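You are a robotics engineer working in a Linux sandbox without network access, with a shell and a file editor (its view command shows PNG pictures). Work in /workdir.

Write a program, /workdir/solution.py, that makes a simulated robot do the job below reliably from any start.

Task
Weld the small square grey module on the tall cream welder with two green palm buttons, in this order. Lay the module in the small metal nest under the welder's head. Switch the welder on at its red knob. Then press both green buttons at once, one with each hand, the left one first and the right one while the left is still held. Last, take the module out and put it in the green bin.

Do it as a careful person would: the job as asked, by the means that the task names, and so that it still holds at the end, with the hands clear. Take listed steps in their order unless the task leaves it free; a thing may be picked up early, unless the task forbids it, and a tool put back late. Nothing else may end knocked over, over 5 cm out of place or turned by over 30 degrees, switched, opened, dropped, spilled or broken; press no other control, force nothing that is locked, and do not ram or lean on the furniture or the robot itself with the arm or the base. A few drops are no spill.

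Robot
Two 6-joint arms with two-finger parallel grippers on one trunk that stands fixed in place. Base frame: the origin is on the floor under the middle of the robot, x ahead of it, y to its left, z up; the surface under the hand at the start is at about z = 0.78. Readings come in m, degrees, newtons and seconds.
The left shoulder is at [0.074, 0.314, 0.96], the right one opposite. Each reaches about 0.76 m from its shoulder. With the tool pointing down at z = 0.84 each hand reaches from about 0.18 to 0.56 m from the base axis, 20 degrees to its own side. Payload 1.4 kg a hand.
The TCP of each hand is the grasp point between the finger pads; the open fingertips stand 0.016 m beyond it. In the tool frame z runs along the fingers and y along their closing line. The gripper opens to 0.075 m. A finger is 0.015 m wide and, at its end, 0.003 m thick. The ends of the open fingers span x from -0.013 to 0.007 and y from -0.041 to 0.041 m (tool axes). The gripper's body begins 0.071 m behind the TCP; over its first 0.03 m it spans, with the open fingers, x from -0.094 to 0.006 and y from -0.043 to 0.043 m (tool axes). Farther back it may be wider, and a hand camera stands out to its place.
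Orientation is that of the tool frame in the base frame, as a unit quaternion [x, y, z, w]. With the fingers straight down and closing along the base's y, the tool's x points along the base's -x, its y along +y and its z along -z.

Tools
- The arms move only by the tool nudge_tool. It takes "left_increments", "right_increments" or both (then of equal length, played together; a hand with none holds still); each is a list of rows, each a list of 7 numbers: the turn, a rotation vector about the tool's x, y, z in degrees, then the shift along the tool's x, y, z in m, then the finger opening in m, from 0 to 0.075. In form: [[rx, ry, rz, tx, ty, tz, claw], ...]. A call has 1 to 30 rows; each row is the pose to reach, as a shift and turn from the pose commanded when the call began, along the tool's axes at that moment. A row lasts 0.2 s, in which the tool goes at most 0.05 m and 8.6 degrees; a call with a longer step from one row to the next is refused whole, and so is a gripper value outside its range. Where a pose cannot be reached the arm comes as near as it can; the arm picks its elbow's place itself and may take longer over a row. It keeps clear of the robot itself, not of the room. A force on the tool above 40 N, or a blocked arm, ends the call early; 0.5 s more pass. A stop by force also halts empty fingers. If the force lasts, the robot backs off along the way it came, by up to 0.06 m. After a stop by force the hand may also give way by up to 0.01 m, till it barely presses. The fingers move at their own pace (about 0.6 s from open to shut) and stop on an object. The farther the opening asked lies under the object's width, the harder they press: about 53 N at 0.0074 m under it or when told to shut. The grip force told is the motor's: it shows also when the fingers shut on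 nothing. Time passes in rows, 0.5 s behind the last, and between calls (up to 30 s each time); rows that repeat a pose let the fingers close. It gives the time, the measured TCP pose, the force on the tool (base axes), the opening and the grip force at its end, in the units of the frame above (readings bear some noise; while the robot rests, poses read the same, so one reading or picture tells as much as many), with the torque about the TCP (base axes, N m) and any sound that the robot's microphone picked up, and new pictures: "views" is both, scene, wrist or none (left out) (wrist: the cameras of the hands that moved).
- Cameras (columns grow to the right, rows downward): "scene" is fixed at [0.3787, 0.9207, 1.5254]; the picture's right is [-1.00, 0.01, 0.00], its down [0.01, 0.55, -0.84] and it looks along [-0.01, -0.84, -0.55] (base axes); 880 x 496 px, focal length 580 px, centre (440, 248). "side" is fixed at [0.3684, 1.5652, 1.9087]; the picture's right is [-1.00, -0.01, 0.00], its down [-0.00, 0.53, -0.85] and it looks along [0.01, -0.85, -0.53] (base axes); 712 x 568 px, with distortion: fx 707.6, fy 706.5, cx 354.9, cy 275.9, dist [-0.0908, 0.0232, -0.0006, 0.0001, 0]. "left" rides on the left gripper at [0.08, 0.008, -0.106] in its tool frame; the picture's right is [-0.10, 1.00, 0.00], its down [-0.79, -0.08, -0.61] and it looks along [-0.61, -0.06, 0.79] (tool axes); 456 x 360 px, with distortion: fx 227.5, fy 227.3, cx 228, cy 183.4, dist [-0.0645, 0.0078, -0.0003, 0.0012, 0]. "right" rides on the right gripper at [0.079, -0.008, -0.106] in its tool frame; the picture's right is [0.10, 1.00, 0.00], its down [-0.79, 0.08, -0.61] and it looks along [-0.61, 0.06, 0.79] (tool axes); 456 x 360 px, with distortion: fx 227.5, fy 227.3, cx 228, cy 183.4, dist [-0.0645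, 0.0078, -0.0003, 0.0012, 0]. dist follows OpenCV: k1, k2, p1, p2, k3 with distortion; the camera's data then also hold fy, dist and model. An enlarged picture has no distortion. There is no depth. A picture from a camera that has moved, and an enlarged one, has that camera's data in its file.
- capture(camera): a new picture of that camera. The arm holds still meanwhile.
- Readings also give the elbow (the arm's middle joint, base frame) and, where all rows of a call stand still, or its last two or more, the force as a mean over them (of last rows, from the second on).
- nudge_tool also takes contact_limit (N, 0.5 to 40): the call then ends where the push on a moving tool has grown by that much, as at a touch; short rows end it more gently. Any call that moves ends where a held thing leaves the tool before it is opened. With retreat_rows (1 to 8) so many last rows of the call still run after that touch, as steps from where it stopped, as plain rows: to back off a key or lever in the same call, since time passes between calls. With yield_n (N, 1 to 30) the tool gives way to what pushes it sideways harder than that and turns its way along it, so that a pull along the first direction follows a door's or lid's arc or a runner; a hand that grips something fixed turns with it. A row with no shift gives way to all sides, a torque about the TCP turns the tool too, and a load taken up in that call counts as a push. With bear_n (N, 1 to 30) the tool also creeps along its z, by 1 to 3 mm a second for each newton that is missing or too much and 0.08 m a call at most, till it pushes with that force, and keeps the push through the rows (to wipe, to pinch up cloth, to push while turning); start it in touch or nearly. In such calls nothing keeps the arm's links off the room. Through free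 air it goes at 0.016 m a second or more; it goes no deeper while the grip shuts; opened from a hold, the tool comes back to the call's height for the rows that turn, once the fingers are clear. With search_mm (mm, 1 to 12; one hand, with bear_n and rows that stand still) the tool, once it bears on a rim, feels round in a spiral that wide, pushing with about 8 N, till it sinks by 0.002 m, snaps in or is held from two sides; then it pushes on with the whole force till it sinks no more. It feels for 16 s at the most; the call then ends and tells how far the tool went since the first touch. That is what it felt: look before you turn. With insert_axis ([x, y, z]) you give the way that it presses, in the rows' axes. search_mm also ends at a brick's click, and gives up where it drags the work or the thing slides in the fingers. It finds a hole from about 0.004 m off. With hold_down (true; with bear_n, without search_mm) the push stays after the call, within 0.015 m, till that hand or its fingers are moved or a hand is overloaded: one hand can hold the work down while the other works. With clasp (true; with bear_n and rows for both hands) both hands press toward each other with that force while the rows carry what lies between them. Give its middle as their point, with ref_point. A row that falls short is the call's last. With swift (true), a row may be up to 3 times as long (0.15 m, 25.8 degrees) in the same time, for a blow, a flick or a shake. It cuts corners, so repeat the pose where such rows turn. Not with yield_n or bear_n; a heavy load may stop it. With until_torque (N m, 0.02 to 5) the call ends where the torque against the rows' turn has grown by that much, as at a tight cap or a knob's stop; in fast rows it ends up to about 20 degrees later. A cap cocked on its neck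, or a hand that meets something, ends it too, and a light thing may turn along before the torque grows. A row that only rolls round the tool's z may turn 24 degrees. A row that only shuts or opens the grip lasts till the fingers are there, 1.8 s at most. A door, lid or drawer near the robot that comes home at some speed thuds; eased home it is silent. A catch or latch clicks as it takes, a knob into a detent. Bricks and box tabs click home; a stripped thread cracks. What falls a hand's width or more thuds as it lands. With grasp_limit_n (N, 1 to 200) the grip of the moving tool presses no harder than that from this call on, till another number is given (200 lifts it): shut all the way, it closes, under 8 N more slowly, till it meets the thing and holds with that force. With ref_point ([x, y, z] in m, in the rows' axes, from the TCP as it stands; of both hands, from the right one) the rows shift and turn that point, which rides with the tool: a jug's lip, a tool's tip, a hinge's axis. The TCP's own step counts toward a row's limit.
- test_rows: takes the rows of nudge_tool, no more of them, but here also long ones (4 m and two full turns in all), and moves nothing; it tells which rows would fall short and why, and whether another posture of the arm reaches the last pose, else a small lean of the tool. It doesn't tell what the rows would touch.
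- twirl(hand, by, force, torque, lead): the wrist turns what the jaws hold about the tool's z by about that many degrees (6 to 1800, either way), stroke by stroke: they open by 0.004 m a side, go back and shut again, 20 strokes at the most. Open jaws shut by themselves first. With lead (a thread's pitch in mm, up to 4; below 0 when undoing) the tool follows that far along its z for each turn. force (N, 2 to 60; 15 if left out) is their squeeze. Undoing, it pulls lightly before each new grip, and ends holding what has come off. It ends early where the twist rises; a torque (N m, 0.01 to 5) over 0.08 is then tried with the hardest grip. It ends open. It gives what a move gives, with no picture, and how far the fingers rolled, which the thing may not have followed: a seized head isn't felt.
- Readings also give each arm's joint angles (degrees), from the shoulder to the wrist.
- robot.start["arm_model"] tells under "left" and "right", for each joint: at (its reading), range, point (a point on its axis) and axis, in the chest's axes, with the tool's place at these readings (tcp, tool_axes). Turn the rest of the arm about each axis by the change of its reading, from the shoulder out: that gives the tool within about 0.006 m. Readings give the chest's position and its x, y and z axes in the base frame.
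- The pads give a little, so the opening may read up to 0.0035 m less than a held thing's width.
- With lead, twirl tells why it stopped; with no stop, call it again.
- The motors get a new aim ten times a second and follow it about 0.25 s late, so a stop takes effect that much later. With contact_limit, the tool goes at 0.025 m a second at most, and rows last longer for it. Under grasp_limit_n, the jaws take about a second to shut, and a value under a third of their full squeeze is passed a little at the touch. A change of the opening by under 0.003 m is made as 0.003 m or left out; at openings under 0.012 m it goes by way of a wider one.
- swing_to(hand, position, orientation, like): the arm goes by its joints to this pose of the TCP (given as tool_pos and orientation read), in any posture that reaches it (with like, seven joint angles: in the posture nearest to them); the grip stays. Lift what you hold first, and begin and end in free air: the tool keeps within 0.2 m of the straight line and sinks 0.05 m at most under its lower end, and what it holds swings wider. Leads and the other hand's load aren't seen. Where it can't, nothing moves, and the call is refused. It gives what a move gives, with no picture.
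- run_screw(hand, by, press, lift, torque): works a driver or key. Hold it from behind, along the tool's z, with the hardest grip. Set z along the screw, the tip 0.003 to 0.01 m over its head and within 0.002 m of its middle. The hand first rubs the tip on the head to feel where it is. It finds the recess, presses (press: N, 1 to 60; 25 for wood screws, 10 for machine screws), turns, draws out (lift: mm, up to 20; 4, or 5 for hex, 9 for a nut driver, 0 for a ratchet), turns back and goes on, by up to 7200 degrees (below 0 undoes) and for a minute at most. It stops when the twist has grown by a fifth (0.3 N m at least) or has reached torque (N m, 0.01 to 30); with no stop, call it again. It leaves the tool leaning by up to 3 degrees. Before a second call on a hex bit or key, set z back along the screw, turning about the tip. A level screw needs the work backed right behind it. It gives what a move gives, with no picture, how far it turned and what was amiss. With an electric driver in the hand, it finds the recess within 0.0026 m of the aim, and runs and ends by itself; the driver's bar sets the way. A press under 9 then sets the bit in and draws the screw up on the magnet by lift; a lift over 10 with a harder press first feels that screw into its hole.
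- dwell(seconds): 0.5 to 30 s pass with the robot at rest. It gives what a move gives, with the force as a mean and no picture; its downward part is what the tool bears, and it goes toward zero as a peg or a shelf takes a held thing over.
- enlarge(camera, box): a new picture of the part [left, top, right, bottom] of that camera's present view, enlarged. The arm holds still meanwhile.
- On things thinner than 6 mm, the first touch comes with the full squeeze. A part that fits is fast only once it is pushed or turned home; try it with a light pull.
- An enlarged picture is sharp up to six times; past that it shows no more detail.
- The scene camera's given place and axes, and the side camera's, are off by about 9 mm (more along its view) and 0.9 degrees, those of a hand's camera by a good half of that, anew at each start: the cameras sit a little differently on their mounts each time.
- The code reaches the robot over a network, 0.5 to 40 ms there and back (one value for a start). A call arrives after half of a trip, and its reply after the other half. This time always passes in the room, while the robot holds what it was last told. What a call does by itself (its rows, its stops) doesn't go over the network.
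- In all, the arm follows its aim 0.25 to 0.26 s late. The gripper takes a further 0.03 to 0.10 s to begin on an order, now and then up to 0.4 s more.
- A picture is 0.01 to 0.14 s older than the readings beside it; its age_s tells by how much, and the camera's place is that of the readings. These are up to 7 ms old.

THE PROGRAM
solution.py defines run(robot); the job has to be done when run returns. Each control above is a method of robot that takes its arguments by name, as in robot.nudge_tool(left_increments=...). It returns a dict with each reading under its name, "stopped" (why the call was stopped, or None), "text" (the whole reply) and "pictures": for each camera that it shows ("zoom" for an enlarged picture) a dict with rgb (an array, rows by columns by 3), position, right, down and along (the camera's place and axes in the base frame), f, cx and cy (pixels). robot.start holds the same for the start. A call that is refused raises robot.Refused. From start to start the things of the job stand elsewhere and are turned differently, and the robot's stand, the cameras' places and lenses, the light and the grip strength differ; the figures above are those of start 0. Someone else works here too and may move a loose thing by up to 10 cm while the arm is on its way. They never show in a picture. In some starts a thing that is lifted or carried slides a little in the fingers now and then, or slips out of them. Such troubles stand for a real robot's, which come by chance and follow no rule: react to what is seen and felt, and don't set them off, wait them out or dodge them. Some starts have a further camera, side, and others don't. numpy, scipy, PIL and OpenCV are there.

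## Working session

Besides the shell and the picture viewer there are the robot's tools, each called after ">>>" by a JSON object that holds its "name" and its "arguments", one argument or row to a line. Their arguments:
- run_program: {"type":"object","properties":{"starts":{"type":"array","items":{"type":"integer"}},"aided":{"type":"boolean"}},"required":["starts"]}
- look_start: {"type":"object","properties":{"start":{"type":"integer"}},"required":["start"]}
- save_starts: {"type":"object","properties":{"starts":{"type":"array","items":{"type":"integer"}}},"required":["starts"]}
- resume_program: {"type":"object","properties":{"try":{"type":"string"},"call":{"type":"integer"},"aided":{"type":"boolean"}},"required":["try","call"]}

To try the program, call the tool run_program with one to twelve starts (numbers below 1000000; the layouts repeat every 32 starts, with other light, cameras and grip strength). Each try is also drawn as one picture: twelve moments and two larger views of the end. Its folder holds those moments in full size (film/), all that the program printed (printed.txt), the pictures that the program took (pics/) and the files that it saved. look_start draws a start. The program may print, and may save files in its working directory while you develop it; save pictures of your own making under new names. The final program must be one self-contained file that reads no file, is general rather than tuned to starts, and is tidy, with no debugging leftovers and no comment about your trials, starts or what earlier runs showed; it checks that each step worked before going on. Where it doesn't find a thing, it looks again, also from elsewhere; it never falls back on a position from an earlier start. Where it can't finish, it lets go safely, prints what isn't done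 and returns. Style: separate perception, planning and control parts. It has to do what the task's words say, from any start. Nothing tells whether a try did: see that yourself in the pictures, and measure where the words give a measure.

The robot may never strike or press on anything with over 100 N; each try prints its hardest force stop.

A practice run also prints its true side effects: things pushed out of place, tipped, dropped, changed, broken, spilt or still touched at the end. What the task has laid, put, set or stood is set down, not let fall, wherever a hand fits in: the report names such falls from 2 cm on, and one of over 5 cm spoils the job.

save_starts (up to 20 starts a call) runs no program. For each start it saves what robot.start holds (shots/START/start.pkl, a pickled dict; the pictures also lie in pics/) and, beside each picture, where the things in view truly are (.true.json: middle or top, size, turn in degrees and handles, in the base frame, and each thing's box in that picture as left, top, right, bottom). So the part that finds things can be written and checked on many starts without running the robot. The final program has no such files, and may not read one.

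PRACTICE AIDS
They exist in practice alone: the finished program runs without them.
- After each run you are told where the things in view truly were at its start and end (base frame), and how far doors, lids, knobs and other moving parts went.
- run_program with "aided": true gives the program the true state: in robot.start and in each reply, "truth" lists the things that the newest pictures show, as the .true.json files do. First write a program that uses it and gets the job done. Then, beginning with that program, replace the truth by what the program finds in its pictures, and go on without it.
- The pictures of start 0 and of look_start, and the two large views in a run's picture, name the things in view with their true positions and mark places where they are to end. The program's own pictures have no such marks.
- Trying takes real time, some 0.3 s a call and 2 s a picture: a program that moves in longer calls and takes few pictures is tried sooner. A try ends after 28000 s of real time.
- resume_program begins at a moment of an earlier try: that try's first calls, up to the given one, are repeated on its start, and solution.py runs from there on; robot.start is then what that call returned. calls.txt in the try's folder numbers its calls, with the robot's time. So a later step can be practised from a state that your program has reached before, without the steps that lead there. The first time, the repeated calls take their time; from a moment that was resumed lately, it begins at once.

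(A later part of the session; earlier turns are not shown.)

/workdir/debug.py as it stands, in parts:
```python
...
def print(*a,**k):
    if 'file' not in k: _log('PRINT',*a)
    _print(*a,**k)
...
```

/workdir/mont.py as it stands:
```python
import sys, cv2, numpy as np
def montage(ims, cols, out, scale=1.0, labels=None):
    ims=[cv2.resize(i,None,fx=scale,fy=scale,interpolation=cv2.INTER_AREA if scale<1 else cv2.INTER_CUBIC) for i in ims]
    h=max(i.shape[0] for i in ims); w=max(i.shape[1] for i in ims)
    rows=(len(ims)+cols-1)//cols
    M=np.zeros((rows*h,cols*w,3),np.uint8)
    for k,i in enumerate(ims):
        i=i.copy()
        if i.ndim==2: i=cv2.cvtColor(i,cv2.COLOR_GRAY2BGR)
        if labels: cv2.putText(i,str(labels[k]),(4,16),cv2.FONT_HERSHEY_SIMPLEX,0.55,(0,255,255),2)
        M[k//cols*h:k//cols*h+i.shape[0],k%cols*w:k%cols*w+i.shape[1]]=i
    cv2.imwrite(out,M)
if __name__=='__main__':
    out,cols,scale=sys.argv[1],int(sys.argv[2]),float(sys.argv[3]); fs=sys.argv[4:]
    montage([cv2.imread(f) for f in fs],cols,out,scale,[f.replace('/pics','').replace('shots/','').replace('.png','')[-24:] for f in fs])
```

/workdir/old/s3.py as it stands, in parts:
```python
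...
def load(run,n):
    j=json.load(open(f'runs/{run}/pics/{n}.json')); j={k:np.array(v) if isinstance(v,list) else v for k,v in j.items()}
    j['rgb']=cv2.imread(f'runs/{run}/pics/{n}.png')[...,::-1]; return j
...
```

```bash
cd /workdir; cat src/c_fit.py; cat src/e_kin.py
```

```text
# ---------------------------------------------------------------- perception: outlines in pictures

FAINT_EDGE, CLEAR_EDGE = 0.02, 0.12
EDGE_NOISE = 2.0


class View:
    """One picture and the model of its camera."""

    def __init__(self, picture):
        self.rgb = np.asarray(picture["rgb"])
        self.size = np.array(self.rgb.shape[1::-1])
        axes = np.array([picture["right"], picture["down"], picture["along"]], float).T
        self.pose = frame(picture["position"], Rotation.from_matrix(axes).as_matrix())
        self.focal = np.array([picture["f"], picture.get("fy", picture["f"])], float)
        self.centre = np.array([picture["cx"], picture["cy"]], float) - 0.5
        self.dist = np.array(picture.get("dist", [0.0] * 5), float)
        self._maps = {}

    def project(self, points):
        """Pixels of points in the camera's frame; points far outside the view land outside the picture."""
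        depth = np.maximum(points[..., 2], 1e-3)
        x, y = points[..., 0] / depth, points[..., 1] / depth
        k1, k2, p1, p2, k3 = self.dist
        r2 = np.minimum(x * x + y * y, 3.0)
        gain = 1 + r2 * (k1 + r2 * (k2 + r2 * k3))
        xc, yc = np.clip(x, -2, 2), np.clip(y, -2, 2)
        u = x * gain + 2 * p1 * xc * yc + p2 * (r2 + 2 * xc * xc)
        v = y * gain + p1 * (r2 + 2 * yc * yc) + 2 * p2 * xc * yc
        return np.stack([u, v], -1) * self.focal + self.centre

    def holds(self, pixels, margin=1.0):
        return np.all((pixels >= margin) & (pixels <= self.size - 1 - margin), axis=-1)

    def channel(self, weights, blur):
        """A weighted sum of the log colours, whose steps depend on neither brightness nor colour cast."""
        key = (weights, blur)
        if key not in self._maps:
            smooth = cv2.GaussianBlur(self.rgb.astype(np.float32), (0, 0), blur)
            self._maps[key] = np.log(smooth + 14.0) @ np.float32(weights)
        return self._maps[key]

    def slopes(self, weights, blur):
        """The gradient of a channel, along the columns and along the rows."""
        key = (weights, blur, "slopes")
        if key not in self._maps:
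            self._maps[key] = np.stack(np.gradient(self.channel(weights, blur))[::-1], -1)
        return self._maps[key]

    def sample(self, weights, blur, pixels):
        return map_coordinates(self.channel(weights, blur), [pixels[..., 1], pixels[..., 0]], order=1, mode="nearest")


@dataclass
class Outline:
    """Points on a model's visible contours, with what to expect there in one view."""
    view: View
    points: np.ndarray
    normals: np.ndarray
    parts: list
    owner: np.ndarray

    def profiles(self, pixels, offsets, blur):
        """How strongly the picture steps, the way each part's edge should, along each normal."""
        along = pixels[:, None] + offsets[None, :, None] * self.normals[:, None]
        half = 0.7 * blur * self.normals[:, None]
        steps = np.zeros(along.shape[:2])
        for index, part in enumerate(self.parts):
            rows = self.owner == index
            if rows.any():
                inner = self.view.sample(part.colour, blur, (along - half)[rows])
                step = inner - self.view.sample(part.colour, blur, (along + half)[rows])
                steps[rows] = step if part.signed else np.abs(step)
        return steps


def hidden_by(eye, points, solids):
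    """Which points cannot be seen from eye; each solid is given by the planes that bound it."""
    rays = points - eye
    hidden = np.zeros(len(points), bool)
    end = 1 - 0.0015 / np.linalg.norm(rays, axis=1)
    for planes in solids:
        slope, gap = rays @ planes[:, :3].T, -(planes[:, :3] @ eye + planes[:, 3])
        cut = gap / np.where(np.abs(slope) < 1e-12, 1e-12, slope)
        enter = np.where(slope < 0, cut, 0).max(axis=1)
        hidden |= enter < np.minimum(np.where(slope >= 0, cut, np.inf).min(axis=1), end)
    return hidden


def contour_of(corners, eye):
    """A closed line round a convex part as seen from eye, in short steps; None if the eye is too close for that."""
    rays = corners - eye
    for ahead in (rays.mean(axis=0) / np.linalg.norm(rays.mean(axis=0)), np.array([0, 0, -1.0])):
        if (rays @ ahead).min() > 0.005:
            across = np.cross(ahead, np.eye(3)[np.argmin(np.abs(ahead))])
            flat = rays @ np.c_[across, np.cross(ahead, across)] / (rays @ ahead)[:, None]
            ring = corners[ConvexHull(flat, qhull_options="QJ").vertices]
            steps = np.linspace(ring, np.roll(ring, -1, axis=0), 12, endpoint=False, axis=1)
            return np.vstack([*steps, ring[0]])
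    return None


def outline_of(parts, view, pose, blockers=(), spacing=3.0, margin=1.0):
    """The contours of parts at pose (model to camera). blockers are solids in the camera's frame."""
    eye = inverse(pose)[:3, 3]
    points, normals, owner = [np.zeros((0, 3))], [np.zeros((0, 2))], [np.zeros(0, int)]
    for index, part in enumerate(parts):
        line = None if part.colour is None else contour_of(part.corners, eye)
        if line is None:
            continue
        pixels = view.project(apply(pose, line))
        inside = view.holds(pixels, margin - 30)
        length = np.r_[0, np.cumsum(np.linalg.norm(np.diff(pixels, axis=0), axis=1) * (inside[1:] & inside[:-1]))]
        if length[-1] < spacing:
            continue
        count = int(np.clip(length[-1] / spacing, 8, part.most))
        marks = np.interp((np.arange(count) + 0.5) * length[-1] / count, length, np.arange(len(line)))
        edge = np.minimum(marks.astype(int), len(line) - 2)
        way = np.diff(line, axis=0)[edge]
        spots = line[edge] + (marks - edge)[:, None] * way
        pixels = view.project(apply(pose, spots))
        tangent = view.project(apply(pose, spots + 0.1 * way)) - pixels
        outward = tangent[:, ::-1] * [1, -1] / (np.linalg.norm(tangent, axis=1, keepdims=True) + 1e-12)
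        others = [other.planes for other in parts if other is not part and other.planes is not None]
        keep = view.holds(pixels, margin) & ~hidden_by(eye, spots, others)
        keep &= ~hidden_by(np.zeros(3), apply(pose, spots), blockers)
        if part.only is not None:
            keep &= part.only(spots)
        if part.facing:
            downward = view.project(apply(pose, spots - [0, 0, 0.01])) - pixels
            keep &= part.facing * np.sum(downward * outward, axis=1) > 0.15 * np.linalg.norm(downward, axis=1)
        points.append(spots[keep])
        normals.append(outward[keep])
        owner.append(np.full(keep.sum(), index))
    return Outline(view, np.vstack(points), np.vstack(normals), parts, np.concatenate(owner))


def nearest_edges(outline, pose, reach, blur):
    """For each outline point the pixel of the best edge within reach, and a weight from 0 to 1."""
    pixels = outline.view.project(apply(pose, outline.points))
    pitch = max(0.25, reach / 12)
    offsets = np.arange(-reach, reach + pitch / 2, pitch)
    steps = outline.profiles(pixels, offsets, blur)
    peak = np.zeros_like(steps)
    peak[:, 1:-1] = steps[:, 1:-1] * ((steps[:, 1:-1] >= steps[:, :-2]) & (steps[:, 1:-1] >= steps[:, 2:]))
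    best = np.clip(np.argmax(peak * np.exp(-0.7 * (offsets / reach) ** 2), axis=1), 1, len(offsets) - 2)
    rows = np.arange(len(best))
    before, here, after = (steps[rows, best + k] for k in (-1, 0, 1))
    fine = np.clip(0.5 * (before - after) / np.minimum(before - 2 * here + after, -1e-9), -0.5, 0.5)
    weight = np.clip((peak[rows, best] - FAINT_EDGE) / (CLEAR_EDGE - FAINT_EDGE), 0, 1)
    return pixels + (offsets[best] + fine * pitch)[:, None] * outline.normals, weight


def match(outline, placings, blur, toll=0.0):
    """How well the outline lies on edges, for each of several placings of its points in the camera's frame.

    toll is taken off for each point in the picture, so that a long outline doesn't win by its length.
    """
    pixels = np.rint(outline.view.project(placings)).astype(int)
    inside = outline.view.holds(pixels)
    pixels[~inside] = 0
    score = np.zeros(len(placings))
    for index, part in enumerate(outline.parts):
        rows = outline.owner == index
        if rows.any():
            slopes = outline.view.slopes(part.colour, blur)[pixels[:, rows, 1], pixels[:, rows, 0]]
            step = -1.4 * blur * np.sum(slopes * outline.normals[rows], axis=-1)
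            step = np.clip(step, -0.05, 0.25) if part.signed else 0.5 * np.minimum(np.abs(step), 0.25)
            score += np.sum((step - toll) * inside[:, rows], axis=1)
    return score


def slide_onto(parts, view, pose, blockers, angle):
    """Turn the camera by up to angle degrees, roll it and change its distance till the outline matches best."""
    outline = outline_of(parts, view, pose, blockers, spacing=5.0)
    if len(outline.points) < 10:
        return pose
    seen = apply(pose, outline.points)
    middle = seen.mean(axis=0)
    ahead = middle / np.linalg.norm(middle)
    across = np.cross([0, 1, 0], ahead)
    across /= np.linalg.norm(across)
    blur = float(np.round(max(1.5, view.focal[0] * np.radians(angle) / 20), 1))
    pitch = blur / view.focal[0]
    steps = np.arange(-np.radians(angle), np.radians(angle) + pitch / 2, pitch)
    turns = np.array([a * across + b * np.cross(ahead, across) for a in steps for b in steps])
    matrices = Rotation.from_rotvec(turns).as_matrix()
    prior = 1 - 0.15 * np.sum(turns ** 2, axis=1) / np.radians(angle) ** 2
    best = (-np.inf, pose)
    for scale, roll in itertools.product((1.0, 0.93, 1.07), (0.0, -angle / 2.5, angle / 2.5)):
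        change = frame((scale - 1) * middle, rot(ahead * np.radians(roll)))
        score = prior * match(outline, apply(change, seen) @ matrices.transpose(0, 2, 1), blur)
        if score.max() > best[0]:
            best = (score.max(), frame(rotation=matrices[np.argmax(score)]) @ change @ pose)
    return best[1]


def slide_along(parts, view, pose, reach, pitch):
    """Shift a thing by up to reach on the surface that it stands on; gives the best match and the pose with it."""
    outline = outline_of(parts, view, pose, spacing=5.0, margin=-120)
    steps = np.arange(-reach, reach + pitch / 2, pitch)
    shifts = box(steps, steps, (0,)) @ pose[:3, :3].T
    blur = float(np.round(max(1.0, 0.6 * pitch * view.focal[0] / np.linalg.norm(pose[:3, 3]))))
    score = match(outline, apply(pose, outline.points) + shifts[:, None], blur, toll=0.05)
    return score.max(), shifted(pose, shifts[np.argmax(score)])


@dataclass
class Fit:
    """A fitted pose, the share of its outline's points that lie on edges, and the number of these points."""
    pose: np.ndarray
    support: float
    count: int

    def merit(self):
        return (self.support - 0.4) * self.count


def fit_outline(parts, views, pose, prior, blockers, reaches):
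    """Move pose (model to camera) till the outline lies on the edges in views, all taken from one place.

    prior(pose) gives the deviations from what is known beforehand, in standard deviations.
    reaches are the search distances of the rounds, in quarters of a degree.
    """
    support, count = 0.0, 0
    for reach in reaches:
        matches = []
        for view in views:
            outline = outline_of(parts, view, pose, blockers)
            span = max(1.5, reach * view.focal[0] * np.radians(0.25))
            blur = 0.8 if span < 3 else 1.2 if span < 10 else 2.0
            matches.append((outline, *nearest_edges(outline, pose, span, blur), span))
        weight = np.concatenate([match[2] for match in matches])
        spans = np.concatenate([np.full(len(match[2]), match[3]) for match in matches])
        if weight.sum() < 8:
            return Fit(pose, 0.0, 0)

        def misses(trial):
            gaps = [np.sum((outline.view.project(apply(trial, outline.points)) - edges) * outline.normals, axis=1)
                    for outline, edges, _, _ in matches]
            return np.r_[np.concatenate(gaps) / EDGE_NOISE, prior(trial)]

        for _ in range(4):
            miss = misses(pose)
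            slope = np.array([misses(pose @ twist(1e-5 * unit)) - miss for unit in np.eye(6)]).T / 1e-5
            gaps = miss[:len(weight)] * EDGE_NOISE
            trust = np.r_[weight / (1 + (3 * gaps / spans) ** 2), np.ones(len(miss) - len(weight))]
            pose = pose @ twist(-np.linalg.solve(slope.T @ (slope * trust[:, None]), slope.T @ (trust * miss)))
        count = len(weight)
        support = np.mean((weight > 0.15) & (np.abs(gaps) < np.maximum(0.9, 0.4 * spans)))
    return Fit(pose, float(support), count)


# ---------------------------------------------------------------- planning: what the arms can reach

LIMIT_MARGIN = np.radians(4)
ELBOW, STRAIGHT_ELBOW, LEAST_ELBOW = 2, np.radians(15), np.radians(28)


class Kinematics:
    """An arm's joints, from the robot's own model of them. The methods take stacks of poses or of angles."""

    def __init__(self, model, chest):
        self.used = [index for index, axis in enumerate(model["axis"]) if np.any(axis)]
        self.rest = np.radians(model["at"])[self.used]
        self.low, self.high = np.radians(model["range"])[self.used].T
        self.low[ELBOW] = STRAIGHT_ELBOW
        self.points = apply(chest, np.array(model["point"])[self.used])
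        axes = np.array(model["axis"])[self.used] @ chest[:3, :3].T
        self.axes = axes / np.linalg.norm(axes, axis=1, keepdims=True)
        self.tool = chest @ frame(model["tcp"], Rotation.from_matrix(np.transpose(model["tool_axes"])).as_matrix())

    def forward(self, joints):
        """The tool's positions, rotations and Jacobians, and the places of the joints."""
        turn, shift, axes, origins = np.tile(np.eye(3), (len(joints), 1, 1)), np.zeros((len(joints), 3)), [], []
        for point, axis, angle in zip(self.points, self.axes, (joints - self.rest).T):
            axes.append(turn @ axis)
            origins.append(turn @ point + shift)
            turn = turn @ Rotation.from_rotvec(np.outer(angle, axis)).as_matrix()
            shift = origins[-1] - turn @ point
        position = turn @ self.tool[:3, 3] + shift
        columns = [np.c_[np.cross(axis, position - origin), axis] for axis, origin in zip(axes, origins)]
        return position, turn @ self.tool[:3, :3], np.stack(columns, -1), np.stack(origins, 1)

    def solve(self, poses):
        """The joint angles that come nearest to the poses, and by how much they miss."""
        poses = np.asarray(poses)
        joints = np.tile(self.rest, (len(poses), 1))
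        scale = np.repeat([1.0, 0.2], 3)
        for _ in range(30):
            position, rotation, jacobian, _ = self.forward(joints)
            miss = np.c_[poses[:, :3, 3] - position, rotvec(poses[:, :3, :3] @ rotation.transpose(0, 2, 1))] * scale
            if np.abs(miss).max() < 1e-5:
                break
            slope = jacobian.transpose(0, 2, 1) * scale
            step = np.linalg.solve(slope @ slope.transpose(0, 2, 1) + 5e-5 * np.eye(6), slope @ miss[..., None])[..., 0]
            step /= np.maximum(1, np.abs(step).max(axis=1, keepdims=True) / 0.35)
            joints = np.clip(joints + step, self.low, self.high)
        return joints, np.linalg.norm(miss, axis=1)

    def posture(self, poses):
        """The angle that the tightest joint has to spare (-1 out of reach), and balls that cover wrist and forearm."""
        joints, miss = self.solve(poses)
        spare = np.minimum(joints - self.low, self.high - joints).min(axis=1) - LIMIT_MARGIN
        slack = np.where(miss < 0.001, np.minimum(spare, joints[:, ELBOW] - LEAST_ELBOW), -1.0)
        elbow, *wrist = self.forward(joints)[3][:, ELBOW:].transpose(1, 0, 2)
        return slack, np.stack([*wrist, *(wrist[0] + part * (elbow - wrist[0]) for part in (0.25, 0.5, 0.75))], 1)


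class Calibration:
    """How a hand's true pose differs from its reading: a shift in the base frame and a turn in the tool's.

    The difference changes with the posture, so it is blended from the nearest places where it was seen.
    """

    def __init__(self):
        self.samples = []

    @staticmethod
    def _distance(first, second):
        return np.linalg.norm(first[:3, 3] - second[:3, 3]) + 0.1 * np.linalg.norm(first[:3, :3] - second[:3, :3])

    def add(self, read, true):
        self.samples = [sample for sample in self.samples if self._distance(sample[0], true) > 0.06]
        self.samples.append((true, np.r_[true[:3, 3] - read[:3, 3], rotvec(read[:3, :3].T @ true[:3, :3])]))

    def _error(self, pose):
        if not self.samples:
            return np.zeros(6)
        weights = [(self._distance(place, pose) + 0.02) ** -4 for place, _ in self.samples]
        return np.average([error for _, error in self.samples], axis=0, weights=weights)

    def doubt(self, pose):
        """The standard deviations of the true pose, in metres and radians."""
        if not self.samples:
            return np.repeat([0.02, np.radians(4)], 3)
        far = min(1.0, min(self._distance(place, pose) for place, _ in self.samples) / 0.25)
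        return np.repeat([0.002 + 0.002 * far, np.radians(0.5 + 0.7 * far)], 3)

    def true(self, read):
        pose = read
        for _ in range(3):
            error = self._error(pose)
            pose = frame(read[:3, 3] + error[:3], read[:3, :3] @ rot(error[3:]))
        return pose

    def read(self, true):
        error = self._error(true)
        return frame(true[:3, 3] - error[:3], true[:3, :3] @ rot(-error[3:]))
```

```bash
cd /workdir; cat debug.py; ls runs/035_start48* | head -30; cat t46.py | head -40
```

```text
# ======== development only
import os, sys, time, pickle
np.set_printoptions(precision=1, suppress=True, linewidth=200)
class DBG: n=0; truth={}; scene=None; t=0.0; calls=0; save=True; fits=[]
_U=np.array([1e3,1e3,1e3,57.3,57.3,57.3])
def _log(*a): 
    with open('log.txt','a') as f: print(f'[{DBG.calls:3d} {DBG.t:5.0f}]',*a,file=f)
def _draw(parts,sight,pose,name):
    ims=[]
    for v in sight.views:
        im=v.rgb[...,::-1].copy(); s=560/im.shape[1] if im.shape[1]/im.shape[0]>560/440 else 440/im.shape[0]
        im=cv2.resize(im,None,fx=s,fy=s,interpolation=cv2.INTER_CUBIC)
        o=outline_of(parts,v,sight.in_camera(pose),sight.blockers)
        for p in v.project(apply(sight.in_camera(pose),o.points)):
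            cv2.circle(im,tuple(int(q) for q in np.round(((p+0.5)*s-0.5)*16)),14,(255,0,255),-1,cv2.LINE_AA,4)
        im=im[::-1,::-1]; ims.append(np.pad(im,((0,441-im.shape[0]),(0,0),(0,0))))
    cv2.imwrite(f'f{DBG.n:03d}_{name}.jpg',np.hstack(ims)); DBG.n+=1
def _keep(name,parts,sight,guess,extra):
    DBG.fits.append(dict(n=DBG.n,name=name,views=[{**v.__dict__,'_maps':{}} for v in sight.views],camera=sight.camera.copy(),blockers=sight.blockers,guess=guess,truth=dict(DBG.truth),
        scene=None if DBG.scene is None else {k:getattr(DBG.scene,k) for k in ('welder','bin','module','edge','knob')},**extra))
_fit_near=fit_near
def fit_near(parts,sight,guess,sigmas,pivot=np.eye(4),search=0.0,play=0.0):
    fit=_fit_near(parts,sight,guess,sigmas,pivot,search,play); who=sys._getframe(1).f_code.co_name
    if who not in ('<listcomp>','<genexpr>','fit_lying'):
        _log(f'f{DBG.n} {who} sup {fit.support:.2f} n {fit.count}',untwist(inverse(guess)@fit.pose)*_U)
        _keep(who,parts,sight,guess,dict(sigmas=sigmas,pivot=pivot,search=search,fit=fit.pose)); _draw(parts,sight,fit.pose,who)
    return fit
_fit_lying=fit_lying
def fit_lying(parts,sight,guesses,*a,**k):
    guesses=list(guesses); fit=_fit_lying(parts,sight,guesses,*a,**k); who=sys._getframe(1).f_code.co_name
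    name={'fit_module':'switch module','fit_face_up':'switch module','fit_overturned':'switch module','fit_bin':'parts bin'}.get(who); L=DBG.scene.local(fit.pose); txt=''
    if name in DBG.truth:
        T=DBG.truth[name]; N=np.array(DBG.nest); tr=np.r_[T['centre'][:2],T['foot_top_z'][0]]-N
        txt=f"err {(L[:3,3]-tr)*1e3} {wrap(yaw_of(L)-T['yaw'],90):.1f} true {tr*1e3} {wrap(T['yaw'],90):.1f} tilt {T['tilt']}"
    _log(f'f{DBG.n} {who} sup {fit.support:.2f} n {fit.count} at {L[:3,3]*1e3} {wrap(yaw_of(L),90):.1f} tilt {np.degrees(np.arccos(min(1,L[2,2]))):.1f}',txt)
    _keep(who,parts,sight,guesses[0],dict(fit=fit.pose)); _draw(parts,sight,fit.pose,who)
    return fit
_si=Scene.__init__
def _init(self,*a): _si(self,*a); DBG.scene=self
Scene.__init__=_init
_pt=plan_transfer
def plan_transfer(scene,*a):
    t=_pt(scene,*a)
    if t is not None:
        L=scene.local(t.target); _log(f'PLAN {t.hand.side} tilt {np.degrees(np.arccos(-t.grip[2,2])):.0f} yaw {yaw_of(t.source):.0f} -> {L[:3,3]*1e3} {yaw_of(L):.0f} cost {t.cost:.1f} edge {scene.edge}',
          'room',1e3*scene.room(t.hand,scene.approach(t.source,t.grip),.075,None,True)[0].min().round(4),1e3*scene.room(t.hand,scene.approach(t.target,t.grip),RELEASE_OPENING,t.grip,True)[0].min().round(4))
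    cv2.imwrite(f'clutter{DBG.n:03d}.png',255*scene.clutter[::-1,::-1].astype(np.uint8))
    return t
_feel=Hand.feel
def _f(self,pose,*a,**k):
    r=_feel(self,pose,*a,**k); _log('feel',self.side,f'short {r*1e3:.1f}','miss',(self.pose[:3,3]-pose[:3,3])*1e3,'rot',untwist(inverse(pose)@self.pose)[3:]*57.3,_where(self)); return r
def _where(h):
    if not DBG.truth: return ''
    h.robot.capture(camera=h.side); T=DBG.truth['switch module']
    return f"TRUE {(np.r_[T['centre'][:2],T['foot_top_z'][0]]-DBG.nest)*1e3} yaw {wrap(T['yaw'],90):.0f} tilt {T['tilt']}"
Hand.feel=_f
_so=Hand.set_opening
def _s(self,o,**k):
    r=_so(self,o,**k); _log('opening',self.side,o,'->',self.width); return r
Hand.set_opening=_s
class _Robot:
    def __init__(s,r): s._r=r; s._note(r.start); DBG.robot=s
    def _note(s,rep):
        DBG.t=rep.get('t',DBG.t); T=rep.get('truth')
        if 'left_wrist_force' in rep: DBG.last=rep
        if T:
            DBG.truth.update({t['name']:t for t in T} if isinstance(T,list) else T)
            if 'ultrasonic welder nest' in DBG.truth: DBG.nest=DBG.truth['ultrasonic welder nest']['top']
    def __getattr__(s,k):
        a=getattr(s._r,k)
        if k in('Refused','start'): return a
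        def call(**kw):
            rep=a(**kw); DBG.calls+=1; s._note(rep)
            if rep.get('stopped'): _log('STOPPED',rep['stopped'])
            for line in rep.get('text','').split('\n'):
                if any(w in line.lower() for w in('sound','heard','click','thud','reach','short')): _log('TEXT',line[:300])
            return rep
        return call
_run=run
_print=print
def print(*a,**k):
    if 'file' not in k: _log('PRINT',*a)
    _print(*a,**k)
def run(robot):
    try: _run(_Robot(robot))
    finally:
        pickle.dump((DBG.moves,DBG.plays,DBG.arms),open('moves.pkl','wb'))
        if DBG.save: pickle.dump(DBG.fits,open('fits.pkl','wb'))
        _log('END cpu',time.process_time())
_move=Hand.move
DBG.moves=[]
def _p(self,corners,*a,**k):
    r0=self.read; _move(self,corners,*a,**k); miss=(self.pose[:3,3]-corners[-1][:3,3])*1e3
    who=sys._getframe(1).f_code.co_name; who+='<'+sys._getframe(2).f_code.co_name
    DBG.moves.append(dict(who=who,miss=miss,rot=gap_between(self.pose,corners[-1])[1],held=self.grip is not None))
    if VERBOSE: _log('  ',who,self.side,'read+',(self.read[:3,3]-r0[:3,3])*1e3,'miss',miss)
Hand.move=_p
VERBOSE=True

_pd=Hand.push_down
def _pdn(self,pose,n):
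    r=_pd(self,pose,n); DBG.robot.capture(camera='scene')
    _log('push',self.side,(self.pose[:3,3]-pose[:3,3])*1e3,DBG.last[self.side+'_wrist_force'],{k[18:]:round(v['now'],4) for k,v in DBG.truth.items() if k.startswith('ultra') and 'now' in v and 'power' not in k}); return r
Hand.push_down=_pdn

DBG.plays=[]
_fo=Hand.follow
def _fol(self,reply,aims):
    before=self.aim; r0=self.read; _fo(self,reply,aims)
    real=getattr(self,'real',before); self.real=real@inverse(before)@self.aim
    who=[sys._getframe(k).f_code.co_name for k in range(2,7)]
    DBG.plays.append(dict(side=self.side,who=who,aims=[real@inverse(before)@a for a in aims],real=self.real,r0=r0,read=self.read,held=self.grip is not None,stopped=bool(reply['stopped']),force=reply[self.side+'_wrist_force'],t=reply['t'],joints=reply[self.side+'_joint angles']))
    DBG.arms={**getattr(DBG,'arms',{}),self.side:self.arm.__dict__}
Hand.follow=_fol

_co=Hand.correct
def _cor(self,pose):
    r0=self.read; _co(self,pose); _log('   correct',self.side,'read+',(self.read[:3,3]-r0[:3,3])*1e3,'miss',(self.pose[:3,3]-pose[:3,3])*1e3,f'{gap_between(self.pose,pose)[1]:.1f}')
Hand.correct=_cor

_pr=plan_righting
def plan_righting(scene):
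    t=_pr(scene)
    if t is None: _log('PLAN righting NONE stance',scene.stance)
    else:
        L=scene.local(t.target); _log(f'PLAN righting stance {scene.stance}->{t.end_stance} {t.hand.side} tilt {tilt_of(t.grip):.0f} yaw {yaw_of(t.source):.0f} -> {L[:3,3]*1e3} {yaw_of(L):.0f} tilt {tilt_of(t.target@t.grip):.0f} cost {t.cost:.1f}')
    return t
calls.txt
clutter013.png
clutter017.png
clutter023.png
clutter026.png
clutter030.png
clutter040.png
clutter043.png
clutter053.png
f000_calibrate_camera.jpg
f001_fit_welder.jpg
f002_fit_welder.jpg
f003_calibrate_camera.jpg
f004_fit_welder.jpg
f005_fit_welder.jpg
f006_fit_welder.jpg
f007_fit_bin.jpg
f008_fit_face_up.jpg
f009_fit_face_up.jpg
f010_fit_face_up.jpg
f011_fit_welder.jpg
f012_fit_face_up.jpg
f013_fit_welder.jpg
f014_fit_face_up.jpg
f015_fit_welder.jpg
f016_fit_face_up.jpg
f017_fit_welder.jpg
f018_fit_face_up.jpg
f019_fit_welder.jpg
f020_fit_welder.jpg
from t3 import *
import dev
from multiprocessing import Pool
B=[b for b in pickle.load(open('tmp/bins.pkl','rb'))]
def work(b):
    sight=Sight([mkview(b['view'])],b['camera'],b['blockers']); got=[]
    _fl=dev.fit_lying
    def fl(*a,**k): f=_fl(*a,**k); got.append(f); return f
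    dev.fit_lying=fl
    near=b['dist']<0.3 and len(b['blockers'])<10
    r=fit_bin(sight,b['guess'],np.arange(-15,16,7.5) if abs(yaw_of(b['guess']))>0.01 else np.arange(0,180,7.5)); dev.fit_lying=_fl; f=got[0]
    err=np.linalg.norm(f.pose[:2,3]-b['true'][:2,3])*1e3
    return b['run'],b['n'],round(float(b['dist']),2),r is not None,round(f.support,2),f.count,round(float(err)),round(float(wrap(yaw_of(f.pose)-yaw_of(b['true']),180))),round(float(np.linalg.norm(b['fit'][:2,3]-b['true'][:2,3])*1e3))
if __name__=='__main__':
    R=Pool(2).map(work,B)
    print(len(R),sum(r[3] for r in R),np.percentile([r[6] for r in R if r[3]],[50,90]),np.percentile([r[8] for r in R if r[3]],[50,90]))
    for r in R:
        if (r[3] and (r[6]>14 or r[4]<0.8)) or (not r[3] and r[5]>=70): print(r)
```

```bash
cd /workdir; cat src/d_find.py; python3 mont.py tmp/m.jpg 2 0.8 runs/035_start48*/f021* runs/035_start48*/f038* runs/035_start59*/f026* runs/035_start59*/f027*
```

```text
# ---------------------------------------------------------------- perception: finding the things

WORKSPACE = ((0.4, 0.9), (-0.45, 0.45))
TABLE_PATCH = ((-0.26, 0.22), (-0.75, 0.62))
CELL = 0.002
BIN_REACH = 0.12
GOOD_FIT = 0.5


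@dataclass
class Sight:
    """What a camera saw from one place: a picture and maybe an enlarged part of it."""
    views: list
    camera: np.ndarray
    blockers: tuple = ()

    def in_camera(self, pose):
        return inverse(self.camera) @ pose

    def without(self, solids, pose, margin):
        """The same sight, leaving out whatever these solids at pose cover."""
        return Sight(self.views, self.camera, self.blockers + blockers_of(solids, self.in_camera(pose), margin))


def grid(xs, ys, z, pitch):
    x, y = np.meshgrid(np.arange(*xs, pitch), np.arange(*ys, pitch), indexing="ij")
    return np.stack([x, y, np.full_like(x, z)], -1)


def peaks(score, count, spacing):
    """The places of the highest local maxima."""
    tops = np.argwhere((score == maximum_filter(score, spacing)) & (score > 0))
    chosen = []
    for top in sorted(tops, key=lambda top: -score[tuple(top)]):
        if len(chosen) < count and all(np.abs(top - other).max() > spacing / 2 for other in chosen):
            chosen.append(top)
    return [tuple(top) for top in chosen]


def blockers_of(solids, to_camera, margin):
    """Solids as they hide things from a camera, grown by margin."""
    return tuple(planes_of(apply(to_camera, corners)) - [0, 0, 0, margin] for corners in solids)


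def held_to(guess, sigmas, pivot=np.eye(4)):
    """A prior that keeps a pose near guess, measuring the difference in the model's frame pivot."""
    back = inverse(guess @ pivot)
    return lambda pose: untwist(back @ pose @ pivot) / sigmas


def fit_near(parts, sight, guess, sigmas, pivot=np.eye(4), search=0.0, play=0.0):
    """Fit parts, believed at guess in the base frame, to a sight; search is the doubt in degrees of view.

    play widens the reach of each round, for a thing so near that the errors of the lens show.
    """
    start = sight.in_camera(guess)
    prior, blockers = held_to(start, sigmas, pivot), sight.blockers
    pose = slide_onto(parts, sight.views[0], start, blockers, search) if search else start
    rough = fit_outline(parts, sight.views[:1], pose, prior, blockers, np.add((6, 4, 2.5), play))
    fit = fit_outline(parts, sight.views, rough.pose, prior, blockers, np.add((2.5, 1.5, 1.2), play))
    return Fit(sight.camera @ fit.pose, fit.support, fit.count)


def spot_welder(sights, doubts):
    """Likely places of the nest, best first, from the two green buttons and the red knob."""
    nests = grid(*WORKSPACE, TABLE_Z + NEST_HEIGHT, 0.005)
    marks = [(BUTTONS["left"] - [0, 0, 0.007], GREEN), (BUTTONS["right"] - [0, 0, 0.007], GREEN),
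             (KNOB + [0.013, 0, 0], RED)]
    score = np.zeros(nests.shape[:2])
    for sight, doubt in zip(sights, doubts):
        view, to_camera = sight.views[0], inverse(sight.camera)
        radius = 0.017 * view.focal[0] / np.linalg.norm(nests.mean(axis=(0, 1)) - sight.camera[:3, 3])
        blobs = {colour: view.channel(colour, 0.4 * radius) - view.channel(colour, 1.6 * radius)
                 for colour in (GREEN, RED)}
        blobs = {colour: np.clip(contrast - 0.03, 0, 0.25) for colour, contrast in blobs.items()}
        pixels = [view.project(apply(to_camera, nests + place)) for place, _ in marks]
        reach = np.radians(doubt) * view.focal[0]
        shifts = np.linspace(-reach, reach, 2 * int(reach / (0.7 * radius) + 1) + 1)
        best = np.zeros_like(score)
        for shift in itertools.product(shifts, shifts):
            seen = sum(map_coordinates(blobs[colour], (spots + shift).T[::-1], order=0).T
                       for spots, (_, colour) in zip(pixels, marks))
            best = np.maximum(best, seen * (1 - 0.1 * np.dot(shift, shift) / reach ** 2))
        score += best ** 2
    return [upright(nests[top], 0) for top in peaks(cv2.GaussianBlur(score, (0, 0), 1.5), 3, 17)]


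class TopView:
    """A sight laid onto a level plane, on a grid in the welder's frame."""

    def __init__(self, sight, welder, height):
        self.view, self.welder = sight.views[0], welder
        self.cells = grid(*TABLE_PATCH, height - NEST_HEIGHT, CELL)
        points = apply(sight.in_camera(welder), self.cells)
        self.pixels = self.view.project(points)
        self.seen = self.view.holds(self.pixels)
        grown = [planes - [0, 0, 0, 0.002] for planes in sight.blockers]
        self.seen[self.seen] = ~hidden_by(np.zeros(3), points[self.seen], grown)
        self.worktop = self.seen & (np.abs(self.cells[..., 0] + 0.07) < 0.09)

    def shade(self, colour):
        """A colour mix in each cell, less what is usual on the table."""
        values = self.view.sample(colour, 0.8, self.pixels)
        usual = np.median(values[self.worktop] if self.worktop.sum() > 500 else self.view.channel(colour, 0.8))
        return np.where(self.seen, values - usual, 0).astype(np.float32)

    def place(self, cell, height):
        return apply(self.welder, [*self.cells[cell][:2], height - NEST_HEIGHT])


def circle(radius):
    angles = np.radians(np.arange(0, 360, 45))
    return radius * np.c_[np.cos(angles), np.sin(angles)]


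def around(shade, radius):
    """For each cell eight values on a circle round it, the lowest first."""
    steps = np.rint(circle(radius) / CELL).astype(int)
    return np.sort([np.roll(cv2.blur(shade, (3, 3)), step, (0, 1)) for step in steps], axis=0)


def spot_module(sight, welder, height, either_side):
    """Likely places of a module that lies at this height over the table.

    It shows as a white label with grey all round or, if it may lie on either side, as a patch of its size.
    """
    top = TopView(sight, welder, height + MODULE_TOP)
    bright, grey = top.shade(BRIGHT), top.shade(GREY)
    scores = [np.minimum(cv2.blur(bright, (7, 7)) - around(bright, 0.0195)[-2], 2 * around(grey, 0.0195)[1]) - 0.15]
    if either_side:
        patch = -bright if height else grey
        scores.append(cv2.blur(around(patch, 0.018)[0] - around(patch, 0.048)[4], (5, 5)) - 0.08)
    near = (np.abs(top.cells[..., 1]) < 0.6) & (top.cells[..., 0] < 0.15) & top.seen
    return [top.place(cell, height) for score in scores for cell in peaks(score * near, 3, 25)]


def on_top(sight, module, colour, radius):
    """A colour mix at eight points round the middle of the module's top, given the module's own frame."""
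    ring = np.c_[circle(radius), np.full(8, MODULE_TOP + 0.001)]
    return sight.views[0].sample(colour, 0.8, sight.views[0].project(apply(sight.in_camera(module), ring)))


def shows_label(sight, module):
    middle, rim = (on_top(sight, module, BRIGHT, radius) for radius in (0.006, 0.0195))
    return np.percentile(middle, 70) - np.median(rim) > 0.15


def display_lit(sight, welder):
    """Whether the red figures glow on the welder's front, which they do when it is on."""
    view = sight.views[0]
    patch = DISPLAY + box((0,), np.linspace(-0.02, 0.02, 21), np.linspace(-0.008, 0.008, 9))
    figures, casing = (view.sample(GLOW, 0.8, view.project(apply(sight.in_camera(welder), spots)))
                       for spots in (patch, patch - [0, 0, 0.028]))
    return np.percentile(figures, 85) - np.median(casing) > 0.45


def spot_bin(sight, welder):
    """Likely places of the bin: large patches of a deeper green than the table's."""
    top = TopView(sight, welder, 0.5 * BIN_TOP)
    score = cv2.GaussianBlur((top.shade(GREEN) > 0.12).astype(np.float32), (0, 0), 0.07 / CELL)
    return [top.place(cell, 0) for cell in peaks(score - 0.27, 2, 60)]


def fit_lying(parts, sight, guesses, search, play=0.0):
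    """The best fit of a thing that stands on a level surface, starting from each of the guesses."""
    sigmas = np.array([0.02, 0.02, 0.004, 0.02, 0.02, 0.3])
    return max((fit_near(parts, sight, guess, sigmas, search=search, play=play) for guess in guesses), key=Fit.merit)


def fit_face_up(sight, guesses, search):
    """The module's fits, none or one, with their stances."""
    fit = fit_lying(module_parts(FACE_UP), sight, guesses, search)
    return [(fit, FACE_UP)] if fit.support > 0.62 and fit.count >= 45 and shows_label(sight, fit.pose) else []


def fit_overturned(sight, guesses, search):
    """The module's fits as lying face down or standing on edge, with these stances."""
    def facing_camera(pose):
        return pose @ upright((0, 0, 0), 180 * ((inverse(pose) @ sight.camera)[0, 3] < 0))

    def convinces(fit, own_frame):
        return fit.support > 0.7 and fit.count >= 70 and np.median(on_top(sight, own_frame, GREEN, 0.0195)) < 0.2

    flat = fit_lying(module_parts(FACE_UP)[:2], sight, guesses, max(search, 4))
    fits = [(flat, FACE_DOWN)] if convinces(flat, flat.pose) and not shows_label(sight, flat.pose) else []
    standing = fit_lying(module_parts(ON_EDGE)[:2], sight, map(facing_camera, guesses), max(search, 4))
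    facing = facing_camera(standing.pose)
    if convinces(standing, facing @ tipped(ON_EDGE)):
        standing.pose = facing @ upright((0, 0, 0), 0 if shows_label(sight, facing @ tipped(ON_EDGE)) else 180)
        fits.append((standing, ON_EDGE))
    return fits


def fit_bin(sight, guess, turns):
    """The bin's pose near guess, trying it turned by each of turns; None if it doesn't show there.

    From close by its outline changes with its place, so the ground is then searched in smaller tiles.
    """
    tiles = int(np.ceil(BIN_REACH / (0.25 * gap_between(sight.camera, guess)[0])))
    middles = np.linspace(-BIN_REACH, BIN_REACH, 2 * tiles + 1)[1::2]
    starts = [sight.in_camera(guess @ upright((x, y, 0), turn))
              for x, y, turn in itertools.product(middles, middles, turns)]
    slid = sorted((slide_along(bin_parts(), sight.views[0], start, BIN_REACH / tiles, 0.005) for start in starts),
                  key=lambda result: -result[0])
    fit = fit_lying(bin_parts(), sight, [guess, *(sight.camera @ pose for _, pose in slid[:5])], search=3, play=4)
    return upright([*fit.pose[:2, 3], TABLE_Z], yaw_of(fit.pose)) if fit.support > 0.72 and fit.count >= 70 else None


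def map_table(sight, welder):
    """The table's front edge as an x of the welder's frame, which cells were seen, and which of them aren't bare."""
    top = TopView(sight, welder, 0.5 * CLUTTER_TOP)
    tint = np.hypot(cv2.blur(top.shade(GREY), (3, 3)), cv2.blur(top.shade(DEEP_GREEN), (3, 3)))
    odd = (tint > 0.17) & top.seen
    bare = (top.seen & ~odd).sum(axis=1) > 0.5 * np.maximum(top.seen.sum(axis=1), 40)
    front = int(np.argmax(np.convolve(bare, np.ones(8), "valid") == 8))
    edge = top.cells[front, 0, 0] if front > 3 and odd[front - 3].sum() > 20 else None
    return edge, top.seen, cv2.morphologyEx(odd.astype(np.uint8), cv2.MORPH_OPEN, np.ones((3, 3))) > 0
```

View /workdir/tmp/m.jpg

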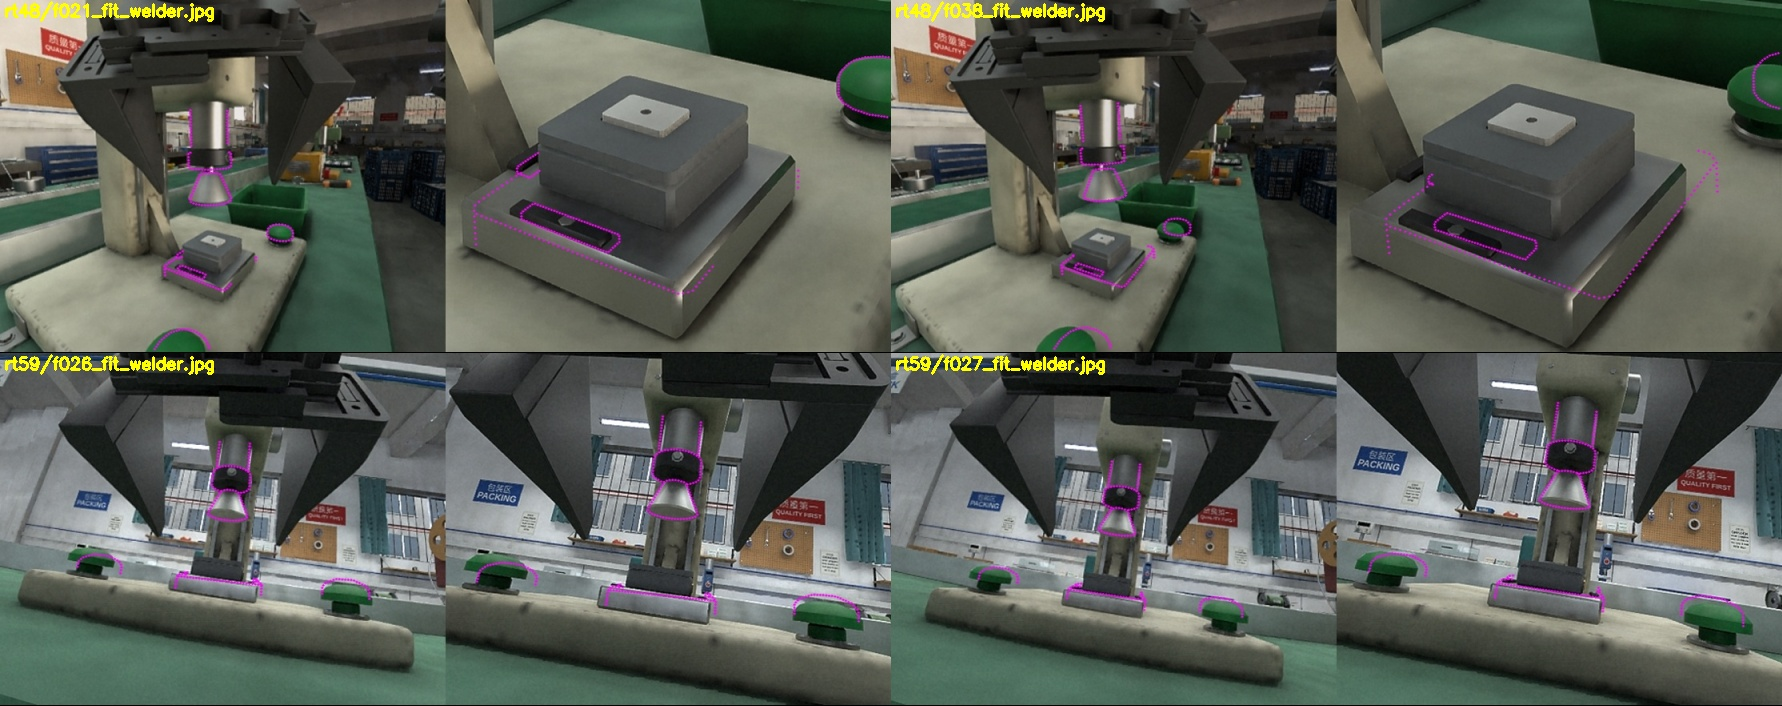

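```bash
cd /workdir; cat dev.py; cat > t50.py <<'E'
from t3 import *
import dev, glob
from multiprocessing import Pool
F=[]
for r in sorted(glob.glob('runs/03[0-5]_start*'))+sorted(glob.glob('runs/02[5-9]_start*')):
    try: fs=pickle.load(open(r+'/fits.pkl','rb'))
    except Exception as e: continue
    sup={}
    for line in open(r+'/log.txt'):
        w=line.split(']',1)[1].split()
        if len(w)>5 and w[1]=='fit_welder': sup[int(w[0][1:])]=(float(w[3]),int(w[5]))
    for f in fs:
        if f['name']=='fit_welder':
            s=sup[f['n']]; f['run']=r[5:]; f['sup']=s; f.pop('truth')
            if s[0]<0.66 and s[1]>=60: F.append(f)
print(len(F)); pickle.dump(F,open('tmp/wf.pkl','wb'))
E
python3 t50.py
```

```text
import json, pickle, glob, os, sys, time
for _f in sorted(glob.glob('/workdir/src/*.py')): exec(compile(open(_f).read(),_f,'exec'))
from mont import montage
np.set_printoptions(precision=4, suppress=True, linewidth=200)
def truth(s):
    T={}
    for f in glob.glob(f'/workdir/shots/{s}/pics/*.true.json'):
        j=json.load(open(f))
        L=j if isinstance(j,list) else j.get('things',j)
        if isinstance(L,dict): T.update(L)
        else: T.update({t['name']:t for t in L})
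    return T
def draw(parts,view,pose,blockers=(),s=1,flip=False,gamma=1.0,im=None,col=(255,0,255)):
    if im is None:
        im=cv2.resize((255*(view.rgb[...,::-1]/255.)**gamma).astype(np.uint8),None,fx=s,fy=s,interpolation=cv2.INTER_CUBIC)
    o=outline_of(parts,view,pose,blockers)
    for p in view.project(apply(pose,o.points)):
        cv2.circle(im,tuple(np.round(((p+0.5)*s-0.5)*16).astype(int)),10,col,-1,cv2.LINE_AA,4)
    return im[::-1,::-1].copy() if flip else im
def mkview(d):
    v=View.__new__(View); v.__dict__.update(d); return v
def survey(pattern='runs/01[23]_start*/log.pkl'):
    for f in sorted(glob.glob(pattern)):
        T,log=pickle.load(open(f,'rb'))
        for tag,side,views,cam,bl,fit,W,pose,read in log:
            yield f.split('/')[1],T,tag,side,Sight([mkview(d) for d in views],cam,bl),fit,W
230
```

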